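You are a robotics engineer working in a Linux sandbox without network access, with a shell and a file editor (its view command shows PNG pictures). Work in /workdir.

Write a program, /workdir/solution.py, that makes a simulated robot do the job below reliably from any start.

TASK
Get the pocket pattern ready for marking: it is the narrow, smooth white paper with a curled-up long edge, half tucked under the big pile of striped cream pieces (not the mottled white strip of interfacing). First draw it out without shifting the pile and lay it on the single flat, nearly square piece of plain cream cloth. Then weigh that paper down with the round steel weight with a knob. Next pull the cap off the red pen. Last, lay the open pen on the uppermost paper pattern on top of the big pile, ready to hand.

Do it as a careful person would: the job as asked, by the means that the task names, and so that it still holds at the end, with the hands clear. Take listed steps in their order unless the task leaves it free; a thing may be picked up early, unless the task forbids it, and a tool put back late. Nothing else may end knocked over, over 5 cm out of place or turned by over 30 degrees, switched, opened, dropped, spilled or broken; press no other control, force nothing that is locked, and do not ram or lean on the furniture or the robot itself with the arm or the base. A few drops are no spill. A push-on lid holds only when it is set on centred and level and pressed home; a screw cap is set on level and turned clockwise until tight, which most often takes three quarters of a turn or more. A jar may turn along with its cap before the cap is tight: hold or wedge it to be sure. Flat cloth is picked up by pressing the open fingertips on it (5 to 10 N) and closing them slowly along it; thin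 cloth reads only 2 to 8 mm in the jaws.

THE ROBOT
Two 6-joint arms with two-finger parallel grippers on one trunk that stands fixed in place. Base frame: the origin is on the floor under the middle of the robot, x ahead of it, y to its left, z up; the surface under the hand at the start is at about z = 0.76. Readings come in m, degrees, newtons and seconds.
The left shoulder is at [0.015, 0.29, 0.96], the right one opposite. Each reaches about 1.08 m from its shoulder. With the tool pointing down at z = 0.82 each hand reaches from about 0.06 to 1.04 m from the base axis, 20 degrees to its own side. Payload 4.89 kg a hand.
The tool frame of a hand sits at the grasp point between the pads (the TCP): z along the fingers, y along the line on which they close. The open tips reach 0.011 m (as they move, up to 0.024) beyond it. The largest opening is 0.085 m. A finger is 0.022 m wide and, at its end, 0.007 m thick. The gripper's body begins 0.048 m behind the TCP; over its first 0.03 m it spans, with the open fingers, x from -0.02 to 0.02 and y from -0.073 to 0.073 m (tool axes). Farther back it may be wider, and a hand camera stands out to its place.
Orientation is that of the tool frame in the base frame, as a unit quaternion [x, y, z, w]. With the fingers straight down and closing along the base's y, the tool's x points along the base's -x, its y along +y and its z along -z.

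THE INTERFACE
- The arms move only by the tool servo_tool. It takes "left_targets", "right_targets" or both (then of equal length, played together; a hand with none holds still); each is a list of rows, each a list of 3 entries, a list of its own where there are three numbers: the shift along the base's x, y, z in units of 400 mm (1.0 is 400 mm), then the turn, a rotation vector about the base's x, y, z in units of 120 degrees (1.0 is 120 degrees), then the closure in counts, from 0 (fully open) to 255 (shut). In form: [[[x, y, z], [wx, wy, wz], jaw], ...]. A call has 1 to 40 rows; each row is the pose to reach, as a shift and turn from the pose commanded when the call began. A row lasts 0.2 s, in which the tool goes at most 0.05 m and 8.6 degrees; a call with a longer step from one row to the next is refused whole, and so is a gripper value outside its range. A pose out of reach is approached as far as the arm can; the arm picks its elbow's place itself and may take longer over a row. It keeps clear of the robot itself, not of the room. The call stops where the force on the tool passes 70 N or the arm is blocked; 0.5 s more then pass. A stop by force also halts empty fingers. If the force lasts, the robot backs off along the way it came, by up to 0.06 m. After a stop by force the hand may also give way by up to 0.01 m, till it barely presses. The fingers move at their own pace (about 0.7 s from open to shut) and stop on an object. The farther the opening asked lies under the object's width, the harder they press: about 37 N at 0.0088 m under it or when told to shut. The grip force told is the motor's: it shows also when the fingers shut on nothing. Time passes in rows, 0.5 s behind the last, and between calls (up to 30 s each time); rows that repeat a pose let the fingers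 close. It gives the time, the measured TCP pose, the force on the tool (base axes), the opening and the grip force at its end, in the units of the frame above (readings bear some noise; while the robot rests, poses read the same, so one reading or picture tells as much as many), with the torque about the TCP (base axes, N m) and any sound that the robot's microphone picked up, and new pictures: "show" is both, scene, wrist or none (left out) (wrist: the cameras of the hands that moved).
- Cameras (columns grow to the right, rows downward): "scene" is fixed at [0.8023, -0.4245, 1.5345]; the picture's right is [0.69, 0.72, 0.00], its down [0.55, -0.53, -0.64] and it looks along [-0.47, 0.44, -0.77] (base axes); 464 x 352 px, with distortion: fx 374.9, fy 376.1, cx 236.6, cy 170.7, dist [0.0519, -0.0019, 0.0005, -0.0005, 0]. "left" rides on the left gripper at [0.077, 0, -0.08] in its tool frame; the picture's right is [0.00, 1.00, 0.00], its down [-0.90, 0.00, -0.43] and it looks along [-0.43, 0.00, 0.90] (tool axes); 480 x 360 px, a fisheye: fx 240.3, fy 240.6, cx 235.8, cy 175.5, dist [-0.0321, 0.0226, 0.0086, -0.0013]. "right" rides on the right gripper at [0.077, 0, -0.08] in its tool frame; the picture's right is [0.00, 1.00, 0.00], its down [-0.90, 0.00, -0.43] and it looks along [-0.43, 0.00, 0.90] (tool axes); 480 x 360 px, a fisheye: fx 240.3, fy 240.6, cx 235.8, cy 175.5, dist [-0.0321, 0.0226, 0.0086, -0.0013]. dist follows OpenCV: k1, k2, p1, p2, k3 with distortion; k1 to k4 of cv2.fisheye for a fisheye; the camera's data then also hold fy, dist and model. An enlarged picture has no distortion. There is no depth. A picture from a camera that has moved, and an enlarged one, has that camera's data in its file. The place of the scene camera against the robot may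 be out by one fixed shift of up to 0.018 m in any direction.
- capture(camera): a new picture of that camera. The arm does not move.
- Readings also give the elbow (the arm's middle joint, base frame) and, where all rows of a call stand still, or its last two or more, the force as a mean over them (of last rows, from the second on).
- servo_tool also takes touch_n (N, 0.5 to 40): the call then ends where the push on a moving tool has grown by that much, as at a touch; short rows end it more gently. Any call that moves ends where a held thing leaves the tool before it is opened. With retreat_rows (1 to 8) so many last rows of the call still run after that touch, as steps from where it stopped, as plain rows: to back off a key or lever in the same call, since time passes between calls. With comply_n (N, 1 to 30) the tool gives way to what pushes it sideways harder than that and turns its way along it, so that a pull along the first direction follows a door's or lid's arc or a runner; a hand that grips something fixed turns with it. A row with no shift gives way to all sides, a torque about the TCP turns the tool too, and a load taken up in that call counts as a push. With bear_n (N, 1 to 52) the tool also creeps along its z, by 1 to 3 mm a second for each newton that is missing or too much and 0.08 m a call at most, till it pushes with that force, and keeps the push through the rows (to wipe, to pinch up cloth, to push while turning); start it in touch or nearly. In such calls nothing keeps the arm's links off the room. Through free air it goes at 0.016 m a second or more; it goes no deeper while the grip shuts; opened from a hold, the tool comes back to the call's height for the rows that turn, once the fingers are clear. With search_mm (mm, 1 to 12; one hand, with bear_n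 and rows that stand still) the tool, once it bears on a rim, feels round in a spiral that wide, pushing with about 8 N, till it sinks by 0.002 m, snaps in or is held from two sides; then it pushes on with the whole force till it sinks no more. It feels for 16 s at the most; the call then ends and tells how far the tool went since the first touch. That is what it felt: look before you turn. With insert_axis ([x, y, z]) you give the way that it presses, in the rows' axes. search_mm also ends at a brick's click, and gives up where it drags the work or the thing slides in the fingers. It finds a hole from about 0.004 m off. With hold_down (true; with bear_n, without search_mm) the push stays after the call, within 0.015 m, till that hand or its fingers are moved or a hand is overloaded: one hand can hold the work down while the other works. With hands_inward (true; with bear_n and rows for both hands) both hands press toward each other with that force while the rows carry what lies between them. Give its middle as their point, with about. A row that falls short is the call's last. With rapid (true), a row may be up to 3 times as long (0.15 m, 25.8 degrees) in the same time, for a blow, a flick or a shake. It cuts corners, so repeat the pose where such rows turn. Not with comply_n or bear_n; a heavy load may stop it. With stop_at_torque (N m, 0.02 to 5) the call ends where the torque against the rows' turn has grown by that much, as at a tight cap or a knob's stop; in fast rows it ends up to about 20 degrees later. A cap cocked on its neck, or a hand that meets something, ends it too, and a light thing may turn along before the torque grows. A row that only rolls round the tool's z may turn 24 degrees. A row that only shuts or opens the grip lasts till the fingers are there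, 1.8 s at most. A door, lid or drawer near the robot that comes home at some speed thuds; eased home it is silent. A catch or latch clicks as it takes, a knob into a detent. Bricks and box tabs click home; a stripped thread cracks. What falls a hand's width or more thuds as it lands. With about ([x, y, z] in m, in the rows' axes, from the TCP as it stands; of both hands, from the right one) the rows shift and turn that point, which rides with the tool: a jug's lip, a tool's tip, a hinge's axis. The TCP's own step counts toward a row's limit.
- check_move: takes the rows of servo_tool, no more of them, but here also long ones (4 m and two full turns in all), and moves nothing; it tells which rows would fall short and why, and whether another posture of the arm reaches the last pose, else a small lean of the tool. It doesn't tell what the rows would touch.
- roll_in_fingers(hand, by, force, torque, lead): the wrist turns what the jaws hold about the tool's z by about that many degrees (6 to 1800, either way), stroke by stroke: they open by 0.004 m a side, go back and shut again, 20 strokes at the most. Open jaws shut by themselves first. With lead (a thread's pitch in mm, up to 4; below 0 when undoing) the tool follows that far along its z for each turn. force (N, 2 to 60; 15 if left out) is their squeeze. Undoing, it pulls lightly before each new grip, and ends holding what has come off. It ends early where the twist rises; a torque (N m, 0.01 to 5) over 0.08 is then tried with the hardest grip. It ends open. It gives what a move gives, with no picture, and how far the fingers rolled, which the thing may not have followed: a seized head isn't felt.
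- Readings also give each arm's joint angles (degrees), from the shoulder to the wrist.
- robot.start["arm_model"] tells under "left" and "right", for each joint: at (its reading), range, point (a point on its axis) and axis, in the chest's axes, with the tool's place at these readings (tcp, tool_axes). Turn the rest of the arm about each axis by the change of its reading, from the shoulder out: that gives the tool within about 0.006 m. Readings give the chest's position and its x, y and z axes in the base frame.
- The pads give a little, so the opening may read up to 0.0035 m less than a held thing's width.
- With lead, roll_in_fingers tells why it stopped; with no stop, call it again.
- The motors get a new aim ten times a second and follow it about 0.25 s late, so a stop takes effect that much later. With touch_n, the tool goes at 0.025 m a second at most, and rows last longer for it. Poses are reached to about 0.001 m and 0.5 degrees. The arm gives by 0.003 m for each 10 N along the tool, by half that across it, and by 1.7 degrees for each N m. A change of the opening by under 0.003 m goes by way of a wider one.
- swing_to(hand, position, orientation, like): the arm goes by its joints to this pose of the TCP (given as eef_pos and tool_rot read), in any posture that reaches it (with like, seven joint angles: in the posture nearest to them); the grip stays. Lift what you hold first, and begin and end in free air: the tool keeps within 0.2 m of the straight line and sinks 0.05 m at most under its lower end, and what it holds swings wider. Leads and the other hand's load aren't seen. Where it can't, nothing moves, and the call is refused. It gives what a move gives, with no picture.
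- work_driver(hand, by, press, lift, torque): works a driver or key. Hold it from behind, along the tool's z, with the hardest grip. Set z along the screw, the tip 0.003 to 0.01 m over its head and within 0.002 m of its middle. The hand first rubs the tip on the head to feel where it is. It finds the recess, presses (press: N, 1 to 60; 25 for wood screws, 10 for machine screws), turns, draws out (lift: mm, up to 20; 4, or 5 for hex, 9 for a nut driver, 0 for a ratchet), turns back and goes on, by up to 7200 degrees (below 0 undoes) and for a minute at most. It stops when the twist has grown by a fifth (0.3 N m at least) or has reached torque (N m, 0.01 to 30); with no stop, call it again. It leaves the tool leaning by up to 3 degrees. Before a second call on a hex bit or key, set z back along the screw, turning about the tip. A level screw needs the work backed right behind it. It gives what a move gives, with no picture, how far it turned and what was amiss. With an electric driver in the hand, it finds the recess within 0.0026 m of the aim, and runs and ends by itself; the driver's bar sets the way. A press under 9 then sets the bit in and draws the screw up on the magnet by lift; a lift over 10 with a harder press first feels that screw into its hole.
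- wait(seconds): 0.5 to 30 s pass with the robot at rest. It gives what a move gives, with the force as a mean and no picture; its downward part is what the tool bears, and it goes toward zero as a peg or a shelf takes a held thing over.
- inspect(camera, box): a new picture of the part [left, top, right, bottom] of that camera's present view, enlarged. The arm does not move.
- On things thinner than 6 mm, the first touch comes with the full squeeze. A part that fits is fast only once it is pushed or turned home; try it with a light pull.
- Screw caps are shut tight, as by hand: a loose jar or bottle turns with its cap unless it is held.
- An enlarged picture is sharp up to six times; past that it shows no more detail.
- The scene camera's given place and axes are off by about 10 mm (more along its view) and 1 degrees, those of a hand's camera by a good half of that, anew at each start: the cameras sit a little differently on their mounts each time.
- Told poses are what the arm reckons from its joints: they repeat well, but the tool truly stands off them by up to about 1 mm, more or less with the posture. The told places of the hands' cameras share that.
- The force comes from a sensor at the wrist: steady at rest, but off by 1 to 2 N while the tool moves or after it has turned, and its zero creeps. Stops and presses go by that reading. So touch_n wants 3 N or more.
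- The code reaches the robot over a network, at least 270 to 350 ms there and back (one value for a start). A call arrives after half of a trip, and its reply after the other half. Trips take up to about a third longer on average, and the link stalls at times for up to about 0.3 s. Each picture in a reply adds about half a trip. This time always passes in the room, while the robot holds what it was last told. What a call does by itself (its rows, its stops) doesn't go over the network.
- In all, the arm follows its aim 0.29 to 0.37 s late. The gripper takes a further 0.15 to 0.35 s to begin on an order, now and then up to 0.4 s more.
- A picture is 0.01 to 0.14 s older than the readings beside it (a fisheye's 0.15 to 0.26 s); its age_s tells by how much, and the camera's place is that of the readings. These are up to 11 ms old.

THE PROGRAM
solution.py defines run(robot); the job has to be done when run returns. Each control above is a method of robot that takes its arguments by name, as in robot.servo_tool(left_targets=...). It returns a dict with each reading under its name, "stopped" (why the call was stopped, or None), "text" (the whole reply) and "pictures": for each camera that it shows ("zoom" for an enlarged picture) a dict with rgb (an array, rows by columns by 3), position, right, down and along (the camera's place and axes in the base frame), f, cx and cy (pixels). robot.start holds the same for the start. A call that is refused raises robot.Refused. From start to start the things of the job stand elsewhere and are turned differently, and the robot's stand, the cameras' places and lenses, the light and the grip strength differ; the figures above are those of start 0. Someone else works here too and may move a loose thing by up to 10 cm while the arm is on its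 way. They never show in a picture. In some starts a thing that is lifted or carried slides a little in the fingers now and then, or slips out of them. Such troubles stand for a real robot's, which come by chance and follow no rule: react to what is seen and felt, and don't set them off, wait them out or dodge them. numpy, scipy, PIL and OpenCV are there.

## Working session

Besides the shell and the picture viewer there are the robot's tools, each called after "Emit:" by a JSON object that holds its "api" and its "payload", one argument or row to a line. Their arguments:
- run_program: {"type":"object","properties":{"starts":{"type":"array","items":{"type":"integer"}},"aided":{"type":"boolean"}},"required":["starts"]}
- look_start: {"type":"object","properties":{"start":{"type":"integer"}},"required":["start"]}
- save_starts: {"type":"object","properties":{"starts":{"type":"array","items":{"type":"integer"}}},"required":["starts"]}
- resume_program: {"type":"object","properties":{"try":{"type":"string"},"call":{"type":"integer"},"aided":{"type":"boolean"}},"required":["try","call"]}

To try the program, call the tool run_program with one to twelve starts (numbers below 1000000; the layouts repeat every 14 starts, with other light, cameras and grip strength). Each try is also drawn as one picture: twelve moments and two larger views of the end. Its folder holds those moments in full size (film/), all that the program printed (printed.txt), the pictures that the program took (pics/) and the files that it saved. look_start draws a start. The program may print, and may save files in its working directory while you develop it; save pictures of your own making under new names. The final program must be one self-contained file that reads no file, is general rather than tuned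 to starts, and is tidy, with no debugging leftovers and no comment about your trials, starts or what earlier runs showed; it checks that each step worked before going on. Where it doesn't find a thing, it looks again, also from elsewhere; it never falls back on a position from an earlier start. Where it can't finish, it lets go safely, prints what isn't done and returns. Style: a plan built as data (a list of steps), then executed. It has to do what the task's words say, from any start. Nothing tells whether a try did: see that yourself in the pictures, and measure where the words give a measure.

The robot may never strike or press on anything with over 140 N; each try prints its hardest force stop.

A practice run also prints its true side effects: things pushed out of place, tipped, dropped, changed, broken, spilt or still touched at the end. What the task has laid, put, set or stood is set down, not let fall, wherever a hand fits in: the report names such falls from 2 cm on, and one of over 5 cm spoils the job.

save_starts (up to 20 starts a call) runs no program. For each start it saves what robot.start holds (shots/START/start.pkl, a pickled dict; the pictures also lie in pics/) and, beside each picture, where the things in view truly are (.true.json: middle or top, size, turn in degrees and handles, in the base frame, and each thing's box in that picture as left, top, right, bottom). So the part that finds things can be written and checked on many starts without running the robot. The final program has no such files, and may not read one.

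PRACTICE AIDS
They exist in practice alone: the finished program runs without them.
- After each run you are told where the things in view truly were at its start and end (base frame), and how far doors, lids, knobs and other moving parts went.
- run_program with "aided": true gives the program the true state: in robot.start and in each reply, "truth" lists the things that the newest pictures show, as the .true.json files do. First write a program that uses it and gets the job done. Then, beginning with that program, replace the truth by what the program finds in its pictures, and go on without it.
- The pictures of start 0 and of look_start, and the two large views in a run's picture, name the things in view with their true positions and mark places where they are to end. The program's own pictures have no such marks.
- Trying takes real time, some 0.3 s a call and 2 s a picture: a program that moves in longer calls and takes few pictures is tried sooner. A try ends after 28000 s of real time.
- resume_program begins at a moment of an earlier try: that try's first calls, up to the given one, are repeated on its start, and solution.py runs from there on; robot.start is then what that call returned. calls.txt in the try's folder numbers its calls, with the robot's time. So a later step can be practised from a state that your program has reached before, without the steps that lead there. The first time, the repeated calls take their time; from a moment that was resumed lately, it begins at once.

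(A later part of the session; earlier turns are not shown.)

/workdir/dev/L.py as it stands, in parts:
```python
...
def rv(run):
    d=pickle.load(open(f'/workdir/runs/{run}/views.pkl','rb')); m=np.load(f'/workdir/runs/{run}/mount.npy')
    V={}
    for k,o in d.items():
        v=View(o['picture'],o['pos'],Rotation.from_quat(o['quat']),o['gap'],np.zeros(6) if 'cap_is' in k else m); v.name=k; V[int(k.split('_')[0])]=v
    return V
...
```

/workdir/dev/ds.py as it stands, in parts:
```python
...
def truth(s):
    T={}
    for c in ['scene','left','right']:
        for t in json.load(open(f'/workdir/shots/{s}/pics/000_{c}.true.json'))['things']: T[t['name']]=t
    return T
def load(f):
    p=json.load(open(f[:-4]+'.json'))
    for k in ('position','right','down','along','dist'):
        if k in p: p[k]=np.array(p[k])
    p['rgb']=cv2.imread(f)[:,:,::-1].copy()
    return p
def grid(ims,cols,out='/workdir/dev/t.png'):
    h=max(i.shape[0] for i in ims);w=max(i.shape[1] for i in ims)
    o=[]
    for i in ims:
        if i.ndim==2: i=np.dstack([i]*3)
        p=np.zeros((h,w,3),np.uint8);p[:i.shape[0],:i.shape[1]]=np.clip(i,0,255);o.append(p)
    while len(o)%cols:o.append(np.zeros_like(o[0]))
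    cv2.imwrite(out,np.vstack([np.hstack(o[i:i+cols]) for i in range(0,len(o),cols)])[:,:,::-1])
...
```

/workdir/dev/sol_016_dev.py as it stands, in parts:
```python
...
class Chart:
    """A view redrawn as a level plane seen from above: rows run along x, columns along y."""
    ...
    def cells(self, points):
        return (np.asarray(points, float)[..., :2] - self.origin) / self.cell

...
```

```bash
cd /workdir && cat dev/see.py; cat dev/trace.py
```

```text
# ---------------------------------------------------------------- finding things

WEIGHT_RADIUS = 0.026
WEIGHT_DISC = 0.009         # thickness of the disc under the knob
WEIGHT_RIM_CONTRAST = 6.0
PEN_RADIUS = 0.0055
CAP_LENGTH = 0.034


def table_chart(view, z=TABLE_Z, cell=0.002):
    """All that a view shows of the table within reach of the arms."""
    return Chart(view, (0.5, 0.0), 0.6, cell, z)


def bright(chart):
    """The cells that are much lighter than the dark table."""
    if not chart.seen.any():
        return chart.seen
    split, _ = cv2.threshold(chart.grey[chart.seen].astype(np.uint8), 0, 255, cv2.THRESH_OTSU)
    return chart.seen & (chart.grey > np.clip(split, 85, 140))


def tint(chart, blur):
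    """How blue rather than yellow each cell is: white paper reads higher than cream cloth."""
    red, green, blue = np.moveaxis(np.log(chart.smooth(chart.rgb, blur) + 5), -1, 0)
    return blue - (red + green) / 2


def rectangle(points):
    """The corners of the smallest rectangle round level points, and its short and long side."""
    box = cv2.minAreaRect(points[:, :2].astype(np.float32))
    return np.array([at_height(corner, points[0, 2]) for corner in cv2.boxPoints(box)]), *sorted(box[1])


def main_axis(points):
    """The middle of some points and the direction in which they spread most."""
    middle = points.mean(axis=0)
    return middle, np.linalg.svd(points - middle, full_matrices=False)[2][0]


def trace_edge(view, start, end, outward, reach):
    """The pixels of a light sheet's edge on the dark table, sought near a line."""
    across = np.linspace(-reach, reach, 121)
    line = start + np.linspace(0.08, 0.92, 40)[:, None] * (end - start)
    where = view.pixels(line[:, None] + across[:, None] * outward).astype(np.float32)
    grey = cv2.remap(view.rgb.mean(axis=2).astype(np.float32), where, None, cv2.INTER_LINEAR)
    shown = cv2.remap(view.clear, where, None, cv2.INTER_NEAREST).all(axis=1)
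    fall = -ndimage.gaussian_filter1d(grey, 2.0, axis=1, order=1)
    fall = np.maximum(fall - 0.5 * fall.max(axis=1, keepdims=True), 0) + 1e-9
    offset = fall @ across / fall.sum(axis=1)
    good = shown & (grey[:, :10].mean(axis=1) - grey[:, -10:].mean(axis=1) > 35)
    return view.pixels(line[good] + offset[good, None] * outward)


def find_cloth(view):
    """The corners of the flat, nearly square cloth."""
    chart = table_chart(view, cell=0.003)
    sheets = chart.morph(ndimage.binary_fill_holes(bright(chart)), cv2.MORPH_OPEN, 0.03)
    for patch in chart.patches(sheets, 0.03, 0.14):
        corners, short, long = rectangle(chart.inside(patch))
        if chart.area(patch) > 0.88 * short * long and long < 1.35 * short and chart.cut_off(patch) < 0.25:
            return corners
    return None


def fit_mount(views, corners):
    """The correction of the camera's mount that makes all views agree on the cloth's edges.

    Returns it with the remaining disagreement in metres.
    """
    sides = []
    for start, end in zip(corners, np.roll(corners, -1, axis=0)):
        middle, along = (start + end) / 2, unit(end - start)
        outward = unit(middle - corners.mean(axis=0))
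        sides.append((middle, along, outward, [trace_edge(view, start, end, outward, 0.025) for view in views]))

    def misses(guess):
        for view in views:
            view.remount(guess[:6])
        parts = [guess[:6] / ([0.006] * 3 + [0.01] * 3) * 0.001]
        for (middle, along, outward, traces), (offset, slope) in zip(sides, guess[6:].reshape(4, 2)):
            for view, pixels in zip(views, traces):
                points = view.on_plane(pixels, TABLE_Z + 0.0005) - middle
                parts.append(points @ outward - offset - slope * (points @ along))
        return np.concatenate(parts)

    guess = least_squares(misses, np.zeros(14), loss="soft_l1", f_scale=0.002).x
    guess = least_squares(misses, guess, loss="cauchy", f_scale=0.0005).x
    left = np.abs(misses(guess)[6:])
    return guess[:6], float(np.quantile(left, 0.8)) if len(left) > 80 * len(views) else np.inf


def white_sheets(chart):
    """The patches of white paper, and the mask of all that is light."""
    light = bright(chart)
    core = chart.morph(light, cv2.MORPH_ERODE, 0.004)
    if chart.area(core) < 0.002:
        return [], light
    shade = tint(chart, 0.0015)
    whitest = np.quantile(shade[core], 1 - 0.001 / chart.area(core))
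    white = ndimage.binary_fill_holes(chart.morph(light & (shade > whitest - 0.06), cv2.MORPH_CLOSE, 0.002))
    return chart.patches(chart.morph(white, cv2.MORPH_OPEN, chart.cell), 0.002, 0.03), light


def mottling(chart, patch):
    """How much the lightness of a sheet wavers over a few millimetres."""
    inner = chart.morph(patch, cv2.MORPH_ERODE, 0.008)
    if not inner.any():
        return np.inf
    fine, coarse = chart.smooth(chart.grey, 0.0015), chart.smooth(chart.grey, 0.004)
    return float(np.median(np.abs(fine / coarse.clip(1) - 1)[inner]))


def longest_side(points, tolerance):
    """The two ends of the longest straight run among the points of an outline."""
    angles = np.radians(np.arange(0, 180, 0.5))
    depths = np.column_stack([np.cos(angles), np.sin(angles)]) @ points[:, :2].T
    tallies = [np.histogram(row, np.arange(row.min(), row.max() + 3 * tolerance, tolerance)) for row in depths]
    pairs = [counts[1:] + counts[:-1] for counts, _ in tallies]
    best = int(np.argmax([pair.max() for pair in pairs]))
    near = np.abs(depths[best] - tallies[best][1][pairs[best].argmax() + 1]) <= tolerance
    for _ in range(2):
        middle, along = main_axis(points[near])
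        near = np.abs((points - middle) @ np.cross(UP, along)) <= tolerance
    span = (points[near] - middle) @ along
    return middle + span.min() * along, middle + span.max() * along


@dataclass
class Paper:
    """The pocket pattern as far as it shows, and its long free edge."""
    outline: np.ndarray
    start: np.ndarray
    end: np.ndarray

    @property
    def outward(self):
        across = np.cross(UP, level(self.end - self.start))
        return across * np.sign(across @ (self.start - self.outline.mean(axis=0)))


def find_paper(view, near=None):
    """The smooth white paper with a long straight edge towards the table."""
    z = TABLE_Z + 0.004
    chart = table_chart(view, z, 0.0015) if near is None else Chart(view, near, 0.17, 0.0007, z)
    sheets, light = white_sheets(chart)
    free = chart.morph(chart.seen & ~light, cv2.MORPH_DILATE, 0.003)
    found = []
    for patch in sheets:
        outline = chart.outline(patch)
        rim = outline[chart.sample(free, outline) > 0.5]
        if len(rim) < 20 or chart.area(patch) > 0.0145 or chart.cut_off(patch) > 0.05:
            continue
        paper = Paper(outline, *longest_side(rim, 0.0015))
        width = -((outline - paper.start) @ paper.outward).min()
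        if 0.12 < apart(paper.start, paper.end) < 0.19 and 0.02 < width < 0.09:
            found.append((mottling(chart, patch), paper))
    return min(found, key=lambda pair: pair[0])[1] if found else None


def edge_in_space(views, papers):
    """The paper with its free edge at its true heights, the higher end first.

    The edge is where the planes through it and through two places of the camera meet.
    """
    normals = []
    for view, paper in zip(views, papers):
        rays = view.rays(trace_edge(view, paper.start, paper.end, paper.outward, 0.006))
        if len(rays) < 15:
            return None
        normals.append(np.linalg.svd(rays)[2][2])
    above, aside = views
    ends = []
    for end in (papers[0].start, papers[0].end):
        ray = unit(end - above.position)
        ray -= (ray @ normals[0]) * normals[0]
        ends.append(above.position + ray * ((aside.position - above.position) @ normals[1]) / (ray @ normals[1]))
    if not all(-0.004 < end[2] - TABLE_Z < 0.035 for end in ends):
        return None
    return Paper(papers[0].outline, *sorted(ends, key=lambda end: -end[2]))


def broad_patches(chart):
    """The light patches that are broad enough to be the big pile, largest first."""
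    light = chart.morph(bright(chart), cv2.MORPH_CLOSE, 0.004)
    return chart.patches(chart.morph(light, cv2.MORPH_OPEN, 0.08), 0.04)


def find_pile(view, cloth):
    """The outline of the big pile: the largest broad light patch other than the cloth."""
    chart = table_chart(view, cell=0.004)
    for patch in broad_patches(chart):
        if chart.sample(patch, cloth.mean(axis=0)[None])[0] < 0.5:
            return chart.outline(patch)
    return None


def find_laid_paper(view, cloth):
    """The outline of the paper on the cloth, weighted or not, and the best spot on it for the weight."""
    chart = Chart(view, cloth.mean(axis=0), 0.2, 0.001)
    ground = chart.morph(chart.polygon(cloth) & chart.seen, cv2.MORPH_ERODE, 0.005)
    if chart.area(ground) < 0.03:
        return None
    shade = tint(chart, 0.0015)
    cream, white = np.quantile(shade[ground], [0.45, 1 - 0.005 / chart.area(ground)])
    parts = chart.patches(chart.morph(ground & (shade > (cream + white) / 2), cv2.MORPH_OPEN, 0.003), 0.0015)
    if white - cream < 0.025 or not parts:
        return None
    sheet = chart.polygon(cv2.convexHull(chart.inside(np.any(parts, axis=0))[:, :2].astype(np.float32))[:, 0])
    if not 0.0088 < chart.area(sheet) < 0.013:
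        return None
    points = chart.inside(sheet)
    room = ndimage.distance_transform_edt(sheet)[sheet] * chart.cell
    off_centre = np.linalg.norm(points - points.mean(axis=0), axis=1)
    return chart.outline(sheet), points[np.argmax(room - 0.2 * off_centre)]


def depth_inside(outline, point):
    """How far a point lies inside an outline; below zero outside it."""
    return cv2.pointPolygonTest(outline[:, :2].astype(np.float32), (float(point[0]), float(point[1])), True)


def matching_height(views, middle):
    """The height of the surface round a point: that at which two views of it agree best."""
    heights = np.arange(TABLE_Z, TABLE_Z + 0.07, 0.001)
    scores = []
    for z in heights:
        charts = [Chart(view, middle, 0.1, 0.0015, z) for view in views]
        both = charts[0].morph(charts[0].seen & charts[1].seen, cv2.MORPH_ERODE, 0.012)
        if charts[0].area(both) < 0.008:
            return None
        first, second = (np.tanh((chart.smooth(chart.grey, 0.0012) - chart.smooth(chart.grey, 0.005))[both] / 4)
                         for chart in charts)
        scores.append(np.corrcoef(first, second)[0, 1])
    return float(heights[np.argmax(scores)]) if max(scores) > 0.25 else None


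def find_top_pattern(view, z):
    """The outline and middle of the uppermost pattern, the whitest broad sheet on the pile."""
    chart = table_chart(view, z)
    pile = broad_patches(chart)
    if not pile:
        return None
    core = chart.morph(pile[0], cv2.MORPH_ERODE, 0.006)
    shade = tint(chart, 0.004)
    cream = np.quantile(shade[core], 0.15)
    broad = cv2.erode(np.where(core, shade, cream).astype(np.float32), chart.disc(0.04))
    spot = np.unravel_index(broad.argmax(), broad.shape)
    top = np.median(shade[np.linalg.norm(np.moveaxis(np.indices(shade.shape), 0, -1) - spot, axis=-1)
                          < 0.04 / chart.cell])
    if top - cream < 0.025:
        return None
    covered = core & (shade > top - 0.24 * (top - cream)) & (shade < top + 0.6 * (top - cream))
    covered = ndimage.binary_fill_holes(chart.morph(covered, cv2.MORPH_CLOSE, 0.004))
    for patch in chart.patches(chart.morph(covered, cv2.MORPH_OPEN, 0.025), 0.012, 0.05):
        if patch[spot]:
            return chart.outline(patch), chart.inside(patch).mean(axis=0)
    return None


def roundness(chart, radius):
    """For each cell, how steep the weaker parts of a round rim about it are, in grey levels."""
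    slopes = np.gradient(chart.smooth(chart.grey, chart.cell))
    rims = []
    for angle in range(0, 360, 12):
        x, y, _ = direction(angle)
        steep = np.abs(slopes[0] * x + slopes[1] * y) - 2 * np.abs(slopes[0] * y - slopes[1] * x)
        steep = cv2.dilate(np.where(chart.seen, steep, 0).astype(np.float32), chart.disc(0.002))
        shift = np.float32([[1, 0, -radius * y / chart.cell], [0, 1, -radius * x / chart.cell]])
        rims.append(cv2.warpAffine(steep, shift, steep.shape[::-1]))
    return np.sort(rims, axis=0)[4:14].mean(axis=0) * chart.seen


def find_weight(view):
    """The middle of the weight's foot, found by the round rim of its disc."""
    z = TABLE_Z + WEIGHT_DISC
    chart = table_chart(view, z)
    score = roundness(chart, WEIGHT_RADIUS)
    if score.max() < WEIGHT_RIM_CONTRAST:
        return None
    middle = chart.points(np.unravel_index(score.argmax(), score.shape))
    chart = Chart(view, middle, 0.045, 0.0005, z)
    shade = chart.smooth(chart.grey, 0.001)
    spokes = np.array([direction(angle) for angle in range(0, 360, 5)])
    radii = np.arange(WEIGHT_RADIUS - 0.004, WEIGHT_RADIUS + 0.004, 0.00025)
    for _ in range(3):
        profile = chart.sample(shade, middle + spokes[:, None] * radii[:, None])
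        rim = middle + spokes * radii[np.abs(np.gradient(profile, axis=1)).argmax(axis=1), None]
        fit = least_squares(lambda c: np.linalg.norm(rim[:, :2] - c[:2], axis=1) - c[2],
                            [*middle[:2], WEIGHT_RADIUS], loss="cauchy", f_scale=0.0005)
        middle = at_height(fit.x, z)
    return at_height(middle, TABLE_Z) if abs(fit.x[2] - WEIGHT_RADIUS) < 0.0035 else None


@dataclass
class Stick:
    """The pen or its cap; along points to its wider end."""
    middle: np.ndarray
    along: np.ndarray
    length: float

    @property
    def ends(self):
        return self.middle + np.outer([-0.5, 0.5], self.along) * self.length


def redness(rgb):
    red, other = rgb[..., 0], rgb[..., 1:].max(axis=-1)
    return np.where(red > 1.35 * other, red - other, 0)


def red_sticks(view, near=None, base=TABLE_Z):
    """The slim bright red things in a view, longest first."""
    z = base + PEN_RADIUS
    chart = table_chart(view, z, 0.0015) if near is None else Chart(view, near, 0.15, 0.0005, z)
    red = redness(chart.smooth(chart.rgb, chart.cell))
    sticks = []
    for blob in chart.patches(chart.morph(chart.seen & (red > 25), cv2.MORPH_CLOSE, 0.002), 0.0002, 0.0045):
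        peak = np.quantile(red[blob], 0.9)
        patch = ndimage.binary_fill_holes(chart.morph(blob & (red > 0.4 * peak), cv2.MORPH_CLOSE, 0.002))
        points = chart.inside(patch)
        middle, along = main_axis(points)
        span, side = (points - middle) @ along, (points - middle) @ np.cross(UP, along)
        length = np.ptp(span)
        if peak < 70 or not 0.022 < length < 0.18 or np.ptp(side) > 0.026 or chart.cut_off(patch) > 0.03:
            continue

        def width(depths):
            return ((depths > 0.012) & (depths < 0.028)).sum()

        middle = middle + along * (span.min() + span.max()) / 2
        wider_end = 1 if width(span.max() - span) >= width(span - span.min()) else -1
        sticks.append(Stick(middle, along * wider_end, float(length)))
    return sorted(sticks, key=lambda stick: -stick.length)


def find_pen(view, near=None, base=TABLE_Z):
    sticks = red_sticks(view, near, base)
    return sticks[0] if sticks and sticks[0].length > 0.11 else None


def pen_overhang(view, held_at, along):
    """How far the held pen sticks out behind the fingers, on the camera's side."""
    chart = Chart(view, held_at, 0.13, 0.0005, held_at[2])
    red = chart.morph(redness(chart.smooth(chart.rgb, 0.001)) > 35, cv2.MORPH_CLOSE, 0.003)
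    behind = np.arange(FINGER_WIDTH / 2 + 0.004, 0.125, 0.0005)
    shows = chart.sample(red, held_at - behind[:, None] * along) > 0.5
    return float(behind[np.argmin(shows)]) if shows[0] and not shows.all() else None

# ---- dev only
import pickle as _pk, sys as _sys, traceback as _tb
_LOG = open('log.txt', 'w'); _VIEWS = {}
_mb = Arms.move_both
def _caller():
    f = _sys._getframe(2); names = []
    while f and len(names) < 6:
        n = f.f_code.co_name
        if n in ('carry_out', 'run'): break
        if n not in ('move', 'shift', 'attempt'): names.append(n)
        f = f.f_back
    return '<'.join(names)
def _mb2(self, goals, speed=0.24, **o):
    r = _mb(self, goals, speed, **o); s = self.state
    for h in goals:
        print(f"[{s['clock']:.1f}] {_caller()} {h} p={s[h+'_eef_pos']} F={s[h+'_contact_force']} gap={s[h+'_finger_gap']} gf={s[h+'_grip_force']} {(r or '')[:110]} {[l for l in s['text'].splitlines() if 'sound' in l or 'hear' in l] or ''}", file=_LOG, flush=True)
    return r
Arms.move_both = _mb2
_vw = Arms._view
def _vw2(self, reply, name, hand):
    v = _vw(self, reply, name, hand); tag = f'{len(_VIEWS):02d}_' + _caller().replace('<', '-')
    _VIEWS[tag] = dict(picture=v.picture, pos=v.tool_pos, quat=v.tool_rot.as_quat(), gap=v.gap, T=None)
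    print(f"[{self.state['clock']:.1f}] view {tag}", file=_LOG, flush=True)
    return v
Arms._view = _vw2
def _wrap(n):
    f = globals()[n]
    def g(*a, **k):
        r = f(*a, **k)
        def sh(x):
            if isinstance(x, np.ndarray): return np.round(x, 4).tolist() if x.size <= 12 else f'<{len(x)}>'
            if isinstance(x, (tuple, list)): return [sh(i) for i in x]
            if isinstance(x, (Paper, Stick)): return {k: sh(v) for k, v in vars(x).items()}
            return round(x, 4) if isinstance(x, float) else x if not isinstance(x, View) else 'view'
        print(f'    {n} -> {sh(r)}', file=_LOG, flush=True)
        return r
    globals()[n] = g
for _n in 'fit_mount find_cloth find_paper edge_in_space find_laid_paper matching_height find_top_pattern find_weight red_sticks pen_overhang'.split(): _wrap(_n)
_cr = Arms.can_reach
def _cr2(self, *a):
    r = _cr(self, *a); print('    can_reach', a[0], np.round(a[1], 3).tolist(), r, file=_LOG, flush=True); return r
Arms.can_reach = _cr2
_att = attempt
def attempt(step, part, bench):
    r = _att(step, part, bench); print(f'== {part.__name__} -> {r}', file=_LOG, flush=True); return r
_co = carry_out
def carry_out(step, bench):
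    k = [s.name for s in PLAN].index(step.name)
    if _RESUME and k < _RESUME[1]: return True
    d = {n: (vars(v) if isinstance(v, (Paper, Stick)) else v) for n, v in vars(bench).items() if n != 'arms'}
    _pk.dump((d, bench.arms.mount, bench.arms.jaw), open(f'bench{k}.pkl', 'wb'))
    print(f'#### step {k} {step.name} after call {_CALLS[0]}', file=_LOG, flush=True)
    return _co(step, bench)
_CALLS = [0]
class _Count:
    def __init__(s, r): s._r = r
    def __getattr__(s, n):
        a = getattr(s._r, n)
        if n in ('start', 'Refused'): return a
        def g(*x, **k):
            _CALLS[0] += 1
            return a(*x, **k)
        return g
_run = run
_pr = print
def run(robot):
    _Bench = Bench
    if 'left' not in robot.start['pictures']: robot.start['pictures'] = robot.capture(camera='left')['pictures']
    def mk(a):
        global _B
        _B = _Bench(a)
        if _RESUME:
            d, a.mount, a.jaw = _pk.load(open(f'/workdir/runs/{_RESUME[0]}/bench{_RESUME[1]}.pkl', 'rb'))
            for n, v in d.items():
                if isinstance(v, dict): v = (Paper if 'outline' in v else Stick)(**v)
                setattr(_B, n, v)
        return _B
    globals()['Bench'] = mk
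    try: _run(_Count(robot))
    finally:
        _pk.dump(_VIEWS, open('views.pkl', 'wb')); np.save('mount.npy', _B.arms.mount)
```

View /workdir/start0/pics/000_scene.png

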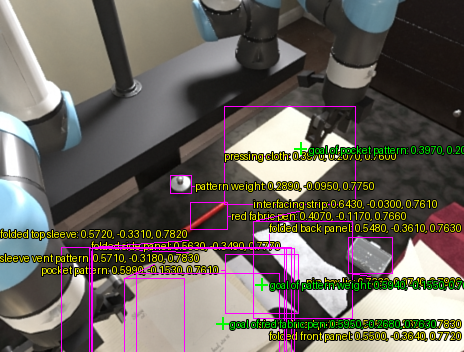

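```bash
cd /workdir && ls runs && ls runs/016_start215 && cat runs/016_start215/log.txt | cut -c1-220 | sed -n '/step 4/,$p'
```

```text
002_start0
003_start0
004_start0
005_start0
006_start0
008_start10
008_start12
008_start13
008_start2
008_start7
009_start7
010_start7
011_start7
012_start7
013_start7
014_start200
014_start201
014_start202
014_start204
014_start206
014_start208
014_start209
014_start212
015_start208
016_start206
016_start212
016_start213
016_start215
016_start217
016_start219
bench0.pkl
bench1.pkl
bench2.pkl
bench3.pkl
bench4.pkl
bench5.pkl
bench6.pkl
calls.txt
film
film.png
log.txt
mount.npy
pics
printed.txt
solution.py
views.pkl
#### step 4 pull the cap off the pen after call 47
[90.5] travel<hover<sight_pen<uncap left p=[0.3549, -0.0938, 0.8502] F=[-2.1, 0.4, 0.8] gap=0.0601 gf=0.1  
[90.5] view 14_look-sight_pen-uncap
    red_sticks -> [{'middle': [0.3565, -0.073, 0.7655], 'along': [-0.0442, -0.999, -0.0], 'length': 0.1483}]
[90.5] view 15_zoom-sight_pen-uncap
    red_sticks -> [{'middle': [0.357, -0.0737, 0.7655], 'along': [-0.0438, -0.999, -0.0], 'length': 0.1487}]
[93.0] rise<travel<take_pen<uncap left p=[0.3551, -0.0938, 0.86] F=[-2.3, 0.5, 0.0] gap=0.0601 gf=0.0  
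[94.8] travel<take_pen<uncap left p=[0.3583, -0.0396, 0.8278] F=[-1.8, 0.3, 0.3] gap=0.0341 gf=0.0  
[96.6] reach<take_pen<uncap left p=[0.3587, -0.0408, 0.8056] F=[-2.1, 0.9, 0.7] gap=0.0341 gf=0.1  
[96.6] view 16_look-take_pen-uncap
    pen_overhang -> 0.0515
[99.0] ease_onto<take_pen<uncap left p=[0.3582, -0.0396, 0.7877] F=[0.0, -0.3, -0.1] gap=0.0341 gf=0.1  
[100.8] grip<take_pen<uncap left p=[0.3582, -0.0395, 0.7878] F=[0.1, -0.4, -0.3] gap=0.0104 gf=21.7  
[100.8] view 17_look-held_overhang-uncap
    pen_overhang -> 0.0505
[105.0] reach<uncap right p=[0.3521, -0.173, 0.8775] F=[-0.3, -0.6, -1.4] gap=0.0343 gf=0.1  
[107.2] reach<uncap right p=[0.3546, -0.1332, 0.8059] F=[0.0, -1.3, -0.7] gap=0.0343 gf=0.0  
[109.0] ease_onto<uncap right p=[0.3541, -0.1338, 0.7876] F=[0.1, 0.2, -0.2] gap=0.0343 gf=0.1  
[110.8] grip<uncap right p=[0.3539, -0.1339, 0.7876] F=[-0.9, 0.3, 0.2] gap=0.0127 gf=21.4  
[114.6] carry<uncap left p=[0.3604, 0.0157, 0.7908] F=[-0.2, -0.4, -0.4] gap=0.0104 gf=22.2  ['heard: pop']
[116.4] grip<uncap right p=[0.3541, -0.1338, 0.7876] F=[0.2, 0.5, 0.2] gap=0.0341 gf=0.1  
== uncap -> True
[118.4] rise<cap_is_off right p=[0.3536, -0.1341, 0.8703] F=[0.7, 1.0, -0.4] gap=0.0341 gf=0.1  
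[118.4] view 18_look-cap_is_off
[122.6] rest_right<cap_is_off right p=[0.4505, -0.5796, 1.03] F=[-0.5, 1.9, 0.0] gap=0.0341 gf=0.0  
    red_sticks -> [{'middle': [0.3628, -0.0292, 0.7657], 'along': [0.0615, 0.9981, 0.0], 'length': 0.0897}, {'middle': [0.3585, -0.1189, 0.7657], 'along': [-0.0599, -0.9982, -0.0], 'length': 0.0402}]
== cap_is_off -> True
#### step 5 lay the open pen on the uppermost pattern after call 66
[124.8] carry<lay_pen left p=[0.3608, 0.0155, 0.826] F=[-0.4, 0.0, -0.4] gap=0.0104 gf=22.2  
[124.8] view 19_look-held_overhang-lay_pen
    pen_overhang -> 0.0505
[129.3] carry<lay_pen left p=[0.5434, -0.1932, 0.8265] F=[0.0, 0.1, -0.7] gap=0.0 gf=16.9  
[130.8] grip<let_go left p=[0.5435, -0.1931, 0.8267] F=[0.2, 0.0, -0.7] gap=0.014 gf=0.0  
[132.7] rise<let_go left p=[0.5441, -0.193, 0.8597] F=[-0.1, 0.4, 0.2] gap=0.014 gf=0.1  
== lay_pen -> False
[135.1] travel<hover<pen_is_laid left p=[0.5421, -0.2321, 0.9049] F=[-0.3, -0.7, 0.2] gap=0.0603 gf=0.0  
[135.1] view 20_look-pen_is_laid
    red_sticks -> [{'middle': [0.5316, -0.2026, 0.7905], 'along': [0.0665, 0.9978, 0.0], 'length': 0.1284}]
== pen_is_laid -> True
#### step 6 take the hands clear after call 73
[139.6] travel<withdraw left p=[0.4505, 0.2497, 1.03] F=[2.3, -1.1, -0.1] gap=0.0603 gf=0.1  
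== withdraw -> True
```

```bash
cd /workdir && cat dev/L.py dev/show.py dev/ds.py; python3 - <<'E'
import json,glob
for s in range(14):
    T={}
    for f in glob.glob(f'shots/{s}/pics/*.true.json'):
        d=json.load(open(f))
        L=d if isinstance(d,list) else d.get('things',d)
        for t in L: T[t['name']]=t
    if s==0:
        for k,t in T.items(): print({a:b for a,b in t.items() if a!='box'})
    g=lambda n:[round(x,3) for x in (T[n].get('middle') or T[n].get('top'))[:2]] if n in T else None
    print(s,'pen',g('red fabric pen'),T['red fabric pen'].get('turn'),'w',g('pattern weight'),'cloth',g('pressing cloth'))
E
```

```text
# offline access: from L import *  -> all program names, rv(run) = views by number
import sys,pickle,numpy as np
sys.path.insert(0,'/workdir/dev')
exec(open('/workdir/dev/core.py').read()+open('/workdir/dev/see.py').read()+open('/workdir/dev/job.py').read())
from ds import grid
def rv(run):
    d=pickle.load(open(f'/workdir/runs/{run}/views.pkl','rb')); m=np.load(f'/workdir/runs/{run}/mount.npy')
    V={}
    for k,o in d.items():
        v=View(o['picture'],o['pos'],Rotation.from_quat(o['quat']),o['gap'],np.zeros(6) if 'cap_is' in k else m); v.name=k; V[int(k.split('_')[0])]=v
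    return V
def wscore(view,near):
    lo,hi=0.0,1.0
    import re
    src=open('/workdir/dev/see.py').read(); src=src[src.index('def find_weight('):src.index('@dataclass\nclass Stick')]
    src=src.replace('    if score[spot] < contrast:','    print("   score",round(float(score[spot]),3),np.round(middle,3),end=" ")\n    if score[spot] < contrast:')
    g=dict(globals()); exec(src,g); r=g['find_weight'](view,near,0.0); print(r if r is None else np.round(r,4))
# python3 dev/show.py RUN COLS n1 n2 ... -> dev/t.png of the views with these numbers
import sys,pickle,numpy as np,cv2
sys.path.insert(0,'/workdir/dev')
from ds import grid
d=pickle.load(open(f'/workdir/runs/{sys.argv[1]}/views.pkl','rb'))
ims=[]
for n in sys.argv[3:]:
    k=[k for k in d if int(k.split('_')[0])==int(n)][0]
    im=d[k]['picture']['rgb']; sc=min(480/im.shape[1],400/im.shape[0])
    im=cv2.resize(im,None,fx=sc,fy=sc,interpolation=cv2.INTER_AREA).copy()
    cv2.putText(im,k[:28],(4,14),0,0.45,(0,255,0),1); ims.append(im)
grid(ims,int(sys.argv[2]))
import pickle,json,glob,os,numpy as np,cv2
def start_pic(s,c): return pickle.load(open(f'/workdir/shots/{s}/start.pkl','rb'))['pictures'][c]
def truth(s):
    T={}
    for c in ['scene','left','right']:
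        for t in json.load(open(f'/workdir/shots/{s}/pics/000_{c}.true.json'))['things']: T[t['name']]=t
    return T
def load(f):
    p=json.load(open(f[:-4]+'.json'))
    for k in ('position','right','down','along','dist'):
        if k in p: p[k]=np.array(p[k])
    p['rgb']=cv2.imread(f)[:,:,::-1].copy()
    return p
def grid(ims,cols,out='/workdir/dev/t.png'):
    h=max(i.shape[0] for i in ims);w=max(i.shape[1] for i in ims)
    o=[]
    for i in ims:
        if i.ndim==2: i=np.dstack([i]*3)
        p=np.zeros((h,w,3),np.uint8);p[:i.shape[0],:i.shape[1]]=np.clip(i,0,255);o.append(p)
    while len(o)%cols:o.append(np.zeros_like(o[0]))
    cv2.imwrite(out,np.vstack([np.hstack(o[i:i+cols]) for i in range(0,len(o),cols)])[:,:,::-1])
STARTS=sorted(int(os.path.basename(d)) for d in glob.glob('/workdir/shots/*'))
def views(run,View,Rotation,mount=None):
    d=pickle.load(open(f'/workdir/runs/{run}/views.pkl','rb'))
    V={k:View(o['picture'],o['pos'],Rotation.from_quat(o['quat']),o['gap'],np.zeros(6) if mount is None else mount) for k,o in d.items()}
    return V,{k:o['T'] for k,o in d.items()}
RUNS=['008_start2','008_start7','008_start10','008_start12','008_start13']
{'name': 'pocket pattern', 'centre': [0.599, -0.153, 0.761], 'corners': [[0.536, -0.121, 0.768], [0.513, -0.194, 0.76], [0.653, -0.184, 0.76], [0.706, -0.125, 0.762]], 'top_z': 0.768, 'own_corners': [[0.653, -0.184, 0.76], [0.706, -0.125, 0.762], [0.536, -0.121, 0.768], [0.513, -0.194, 0.76]], 'lies_open': 1.0}
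{'name': 'pressing cloth', 'centre': [0.397, 0.207, 0.76], 'corners': [[0.275, 0.345, 0.761], [0.28, 0.065, 0.761], [0.52, 0.07, 0.76], [0.514, 0.349, 0.76]], 'top_z': 0.762, 'own_corners': [[0.52, 0.07, 0.76], [0.514, 0.349, 0.76], [0.275, 0.345, 0.761], [0.28, 0.065, 0.761]], 'lies_open': 1.0}
{'name': 'pattern weight', 'centre': [0.289, -0.095, 0.775], 'size': [0.052, 0.052, 0.03], 'yaw': -175.0, 'tilt': 0, 'foot_top_z': [0.76, 0.79]}
{'name': 'red fabric pen', 'centre': [0.407, -0.117, 0.766], 'size': [0.011, 0.01, 0.135], 'yaw': -180.0, 'tilt': 89, 'foot_top_z': [0.759, 0.773]}
{'name': 'sleeve head pattern', 'centre': [0.595, -0.266, 0.783], 'corners': [[0.538, -0.189, 0.783], [0.474, -0.348, 0.783], [0.664, -0.345, 0.783], [0.701, -0.182, 0.783]], 'top_z': 0.783, 'own_corners': [[0.664, -0.345, 0.783], [0.701, -0.182, 0.783], [0.538, -0.189, 0.783], [0.474, -0.348, 0.783]], 'lies_open': 1.0}
{'name': 'folded front panel', 'centre': [0.55, -0.364, 0.772], 'corners': [[0.378, -0.511, 0.785], [0.656, -0.506, 0.783], [0.734, -0.184, 0.769], [0.466, -0.168, 0.767]], 'top_z': 0.793, 'own_corners': [[0.724, -0.179, 0.767], [0.734, -0.184, 0.769], [0.472, -0.169, 0.77], [0.466, -0.168, 0.767]], 'lies_open': 0.53}
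{'name': 'sleeve vent pattern', 'centre': [0.571, -0.318, 0.783], 'corners': [[0.489, -0.258, 0.783], [0.464, -0.386, 0.783], [0.664, -0.376, 0.783], [0.673, -0.254, 0.783]], 'top_z': 0.783, 'own_corners': [[0.664, -0.376, 0.783], [0.673, -0.254, 0.783], [0.489, -0.258, 0.783], [0.464, -0.386, 0.783]], 'lies_open': 1.0}
{'name': 'folded side panel', 'centre': [0.563, -0.349, 0.777], 'corners': [[0.408, -0.481, 0.789], [0.667, -0.47, 0.78], [0.721, -0.184, 0.775], [0.471, -0.169, 0.773]], 'top_z': 0.793, 'own_corners': [[0.711, -0.179, 0.772], [0.721, -0.184, 0.775], [0.477, -0.169, 0.775], [0.471, -0.169, 0.773]], 'lies_open': 0.54}
{'name': 'folded top sleeve', 'centre': [0.572, -0.331, 0.782], 'corners': [[0.479, -0.163, 0.778], [0.44, -0.453, 0.791], [0.679, -0.44, 0.784], [0.712, -0.178, 0.78]], 'top_z': 0.8, 'own_corners': [[0.701, -0.173, 0.777], [0.712, -0.178, 0.78], [0.485, -0.163, 0.781], [0.479, -0.163, 0.778]], 'lies_open': 0.54}
{'name': 'folded back panel', 'centre': [0.548, -0.361, 0.763], 'corners': [[0.366, -0.509, 0.767], [0.666, -0.499, 0.767], [0.746, -0.186, 0.764], [0.46, -0.171, 0.761]], 'top_z': 0.772, 'own_corners': [[0.736, -0.182, 0.761], [0.746, -0.186, 0.764], [0.466, -0.172, 0.764], [0.46, -0.171, 0.761]], 'lies_open': 0.55}
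{'name': 'cuff pattern', 'centre': [0.657, -0.435, 0.76], 'corners': [[0.582, -0.389, 0.76], [0.588, -0.478, 0.76], [0.739, -0.483, 0.76], [0.72, -0.388, 0.76]], 'top_z': 0.76, 'own_corners': [[0.739, -0.483, 0.76], [0.72, -0.388, 0.76], [0.582, -0.389, 0.76], [0.588, -0.478, 0.76]], 'lies_open': 1.0}
{'name': 'collar pattern', 'centre': [0.666, -0.323, 0.777], 'corners': [[0.602, -0.352, 0.777], [0.712, -0.356, 0.777], [0.735, -0.308, 0.777], [0.615, -0.275, 0.777]], 'top_z': 0.777, 'own_corners': [[0.712, -0.356, 0.777], [0.735, -0.308, 0.777], [0.615, -0.275, 0.777], [0.602, -0.352, 0.777]], 'lies_open': 1.0}
{'name': 'pin box lid', 'centre': [0.733, 0.074, 0.79], 'handles': [[0.729, 0.103, 0.789]], 'moves': 'turns', 'axis': [0.99, 0.12, 0.0], 'pivot': [0.736, 0.045, 0.788], 'now': -0.0, 'shut_open': [0.0, 175.0]}
{'name': 'folded pocket bag', 'centre': [0.63, -0.617, 0.803], 'corners': [[0.533, -0.559, 0.808], [0.53, -0.689, 0.798], [0.733, -0.687, 0.808], [0.72, -0.586, 0.808]], 'top_z': 0.815, 'own_corners': [[0.53, -0.689, 0.798], [0.532, -0.678, 0.8], [0.734, -0.676, 0.81], [0.733, -0.687, 0.808]], 'lies_open': 0.54}
{'name': 'folded suiting', 'centre': [0.635, -0.618, 0.789], 'corners': [[0.442, -0.527, 0.786], [0.465, -0.721, 0.791], [0.773, -0.72, 0.803], [0.743, -0.52, 0.775]], 'top_z': 0.812, 'own_corners': [[0.446, -0.524, 0.776], [0.442, -0.527, 0.786], [0.465, -0.721, 0.791], [0.475, -0.72, 0.783]], 'lies_open': 0.52}
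{'name': 'interfacing strip', 'centre': [0.643, -0.03, 0.761], 'corners': [[0.516, -0.063, 0.761], [0.759, -0.081, 0.764], [0.74, 0.008, 0.76], [0.548, 0.022, 0.762]], 'top_z': 0.764, 'own_corners': [[0.759, -0.081, 0.764], [0.74, 0.008, 0.76], [0.548, 0.022, 0.762], [0.516, -0.063, 0.761]], 'lies_open': 1.0}Traceback (most recent call last):
  File "<stdin>", line 11, in <module>
  File "<stdin>", line 10, in <lambda>
TypeError: 'NoneType' object is not subscriptable
```

```bash
cd /workdir && python3 - <<'E'
import sys; sys.path.insert(0,'dev')
from ds import *
for s in range(14):
    T=truth(s)
    g=lambda n:T[n]['centre'][:2] if n in T else None
    print(s,'pen',g('red fabric pen'),T['red fabric pen'].get('yaw'),'w',g('pattern weight'),'cloth',g('pressing cloth'), 'top', g('sleeve head pattern'))
print(list(truth(0)))
E
cat > dev/p1.py <<'E'
from L import *
import pickle
ims=[]
for run in ['016_start215','016_start212','016_start219']:
    V=rv(run); d,_,_=pickle.load(open(f'/workdir/runs/{run}/bench4.pkl','rb'))
    v=[v for v in V.values() if 'look-search' in v.name and 'study' in v.name][0]
    for v in (V[0],v):
        c=Chart(v,(0.5,-0.05),0.4,0.002)
        im=np.clip(c.rgb*c.seen[...,None],0,255).astype(np.uint8).copy()
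        for o,col in ((d['pile'],(255,0,0)),(d['pattern'],(0,0,255)),(d['cloth'],(0,255,0))):
            cv2.polylines(im,[np.round(c.cells(o)[:,::-1]).astype(np.int32)],True,col,1)
        ims.append(im[::-1,::-1])
grid(ims[::2]+ims[1::2],3)
E
cd dev && python3 p1.py
```

```text
0 pen [0.407, -0.117] -180.0 w [0.289, -0.095] cloth [0.397, 0.207] top [0.595, -0.266]
1 pen [0.407, -0.067] -180.0 w [0.346, 0.019] cloth [0.397, 0.258] top [0.595, -0.216]
2 pen [0.407, -0.117] -180.0 w [0.304, -0.203] cloth [0.397, 0.207] top [0.595, -0.266]
3 pen [0.407, -0.067] -180.0 w [0.339, -0.035] cloth [0.397, 0.257] top [0.595, -0.216]
4 pen [0.407, -0.067] -180.0 w [0.28, -0.051] cloth [0.397, 0.258] top [0.595, -0.216]
5 pen [0.357, -0.067] -180.0 w [0.313, 0.055] cloth [0.347, 0.257] top [0.545, -0.216]
6 pen [0.407, -0.067] -180.0 w [0.451, 0.056] cloth [0.397, 0.257] top [0.595, -0.216]
7 pen [0.357, -0.117] -180.0 w [0.212, 0.022] cloth [0.347, 0.207] top [0.545, -0.266]
8 pen [0.357, -0.067] -180.0 w [0.24, -0.155] cloth [0.347, 0.257] top [0.545, -0.216]
9 pen [0.407, -0.067] -180.0 w [0.323, -0.08] cloth [0.397, 0.257] top [0.595, -0.216]
10 pen [0.457, -0.117] -180.0 w [0.326, -0.085] cloth [0.447, 0.208] top [0.645, -0.266]
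11 pen [0.407, -0.067] -180.0 w [0.461, 0.076] cloth [0.397, 0.258] top [0.595, -0.216]
12 pen [0.357, -0.067] -180.0 w [0.428, 0.037] cloth [0.347, 0.257] top [0.545, -0.216]
13 pen [0.457, -0.017] -180.0 w [0.368, -0.024] cloth [0.447, 0.307] top [0.645, -0.166]
['pocket pattern', 'pressing cloth', 'pattern weight', 'red fabric pen', 'sleeve head pattern', 'folded front panel', 'sleeve vent pattern', 'folded side panel', 'folded top sleeve', 'folded back panel', 'cuff pattern', 'collar pattern', 'pin box lid', 'folded pocket bag', 'folded suiting', 'interfacing strip']
```

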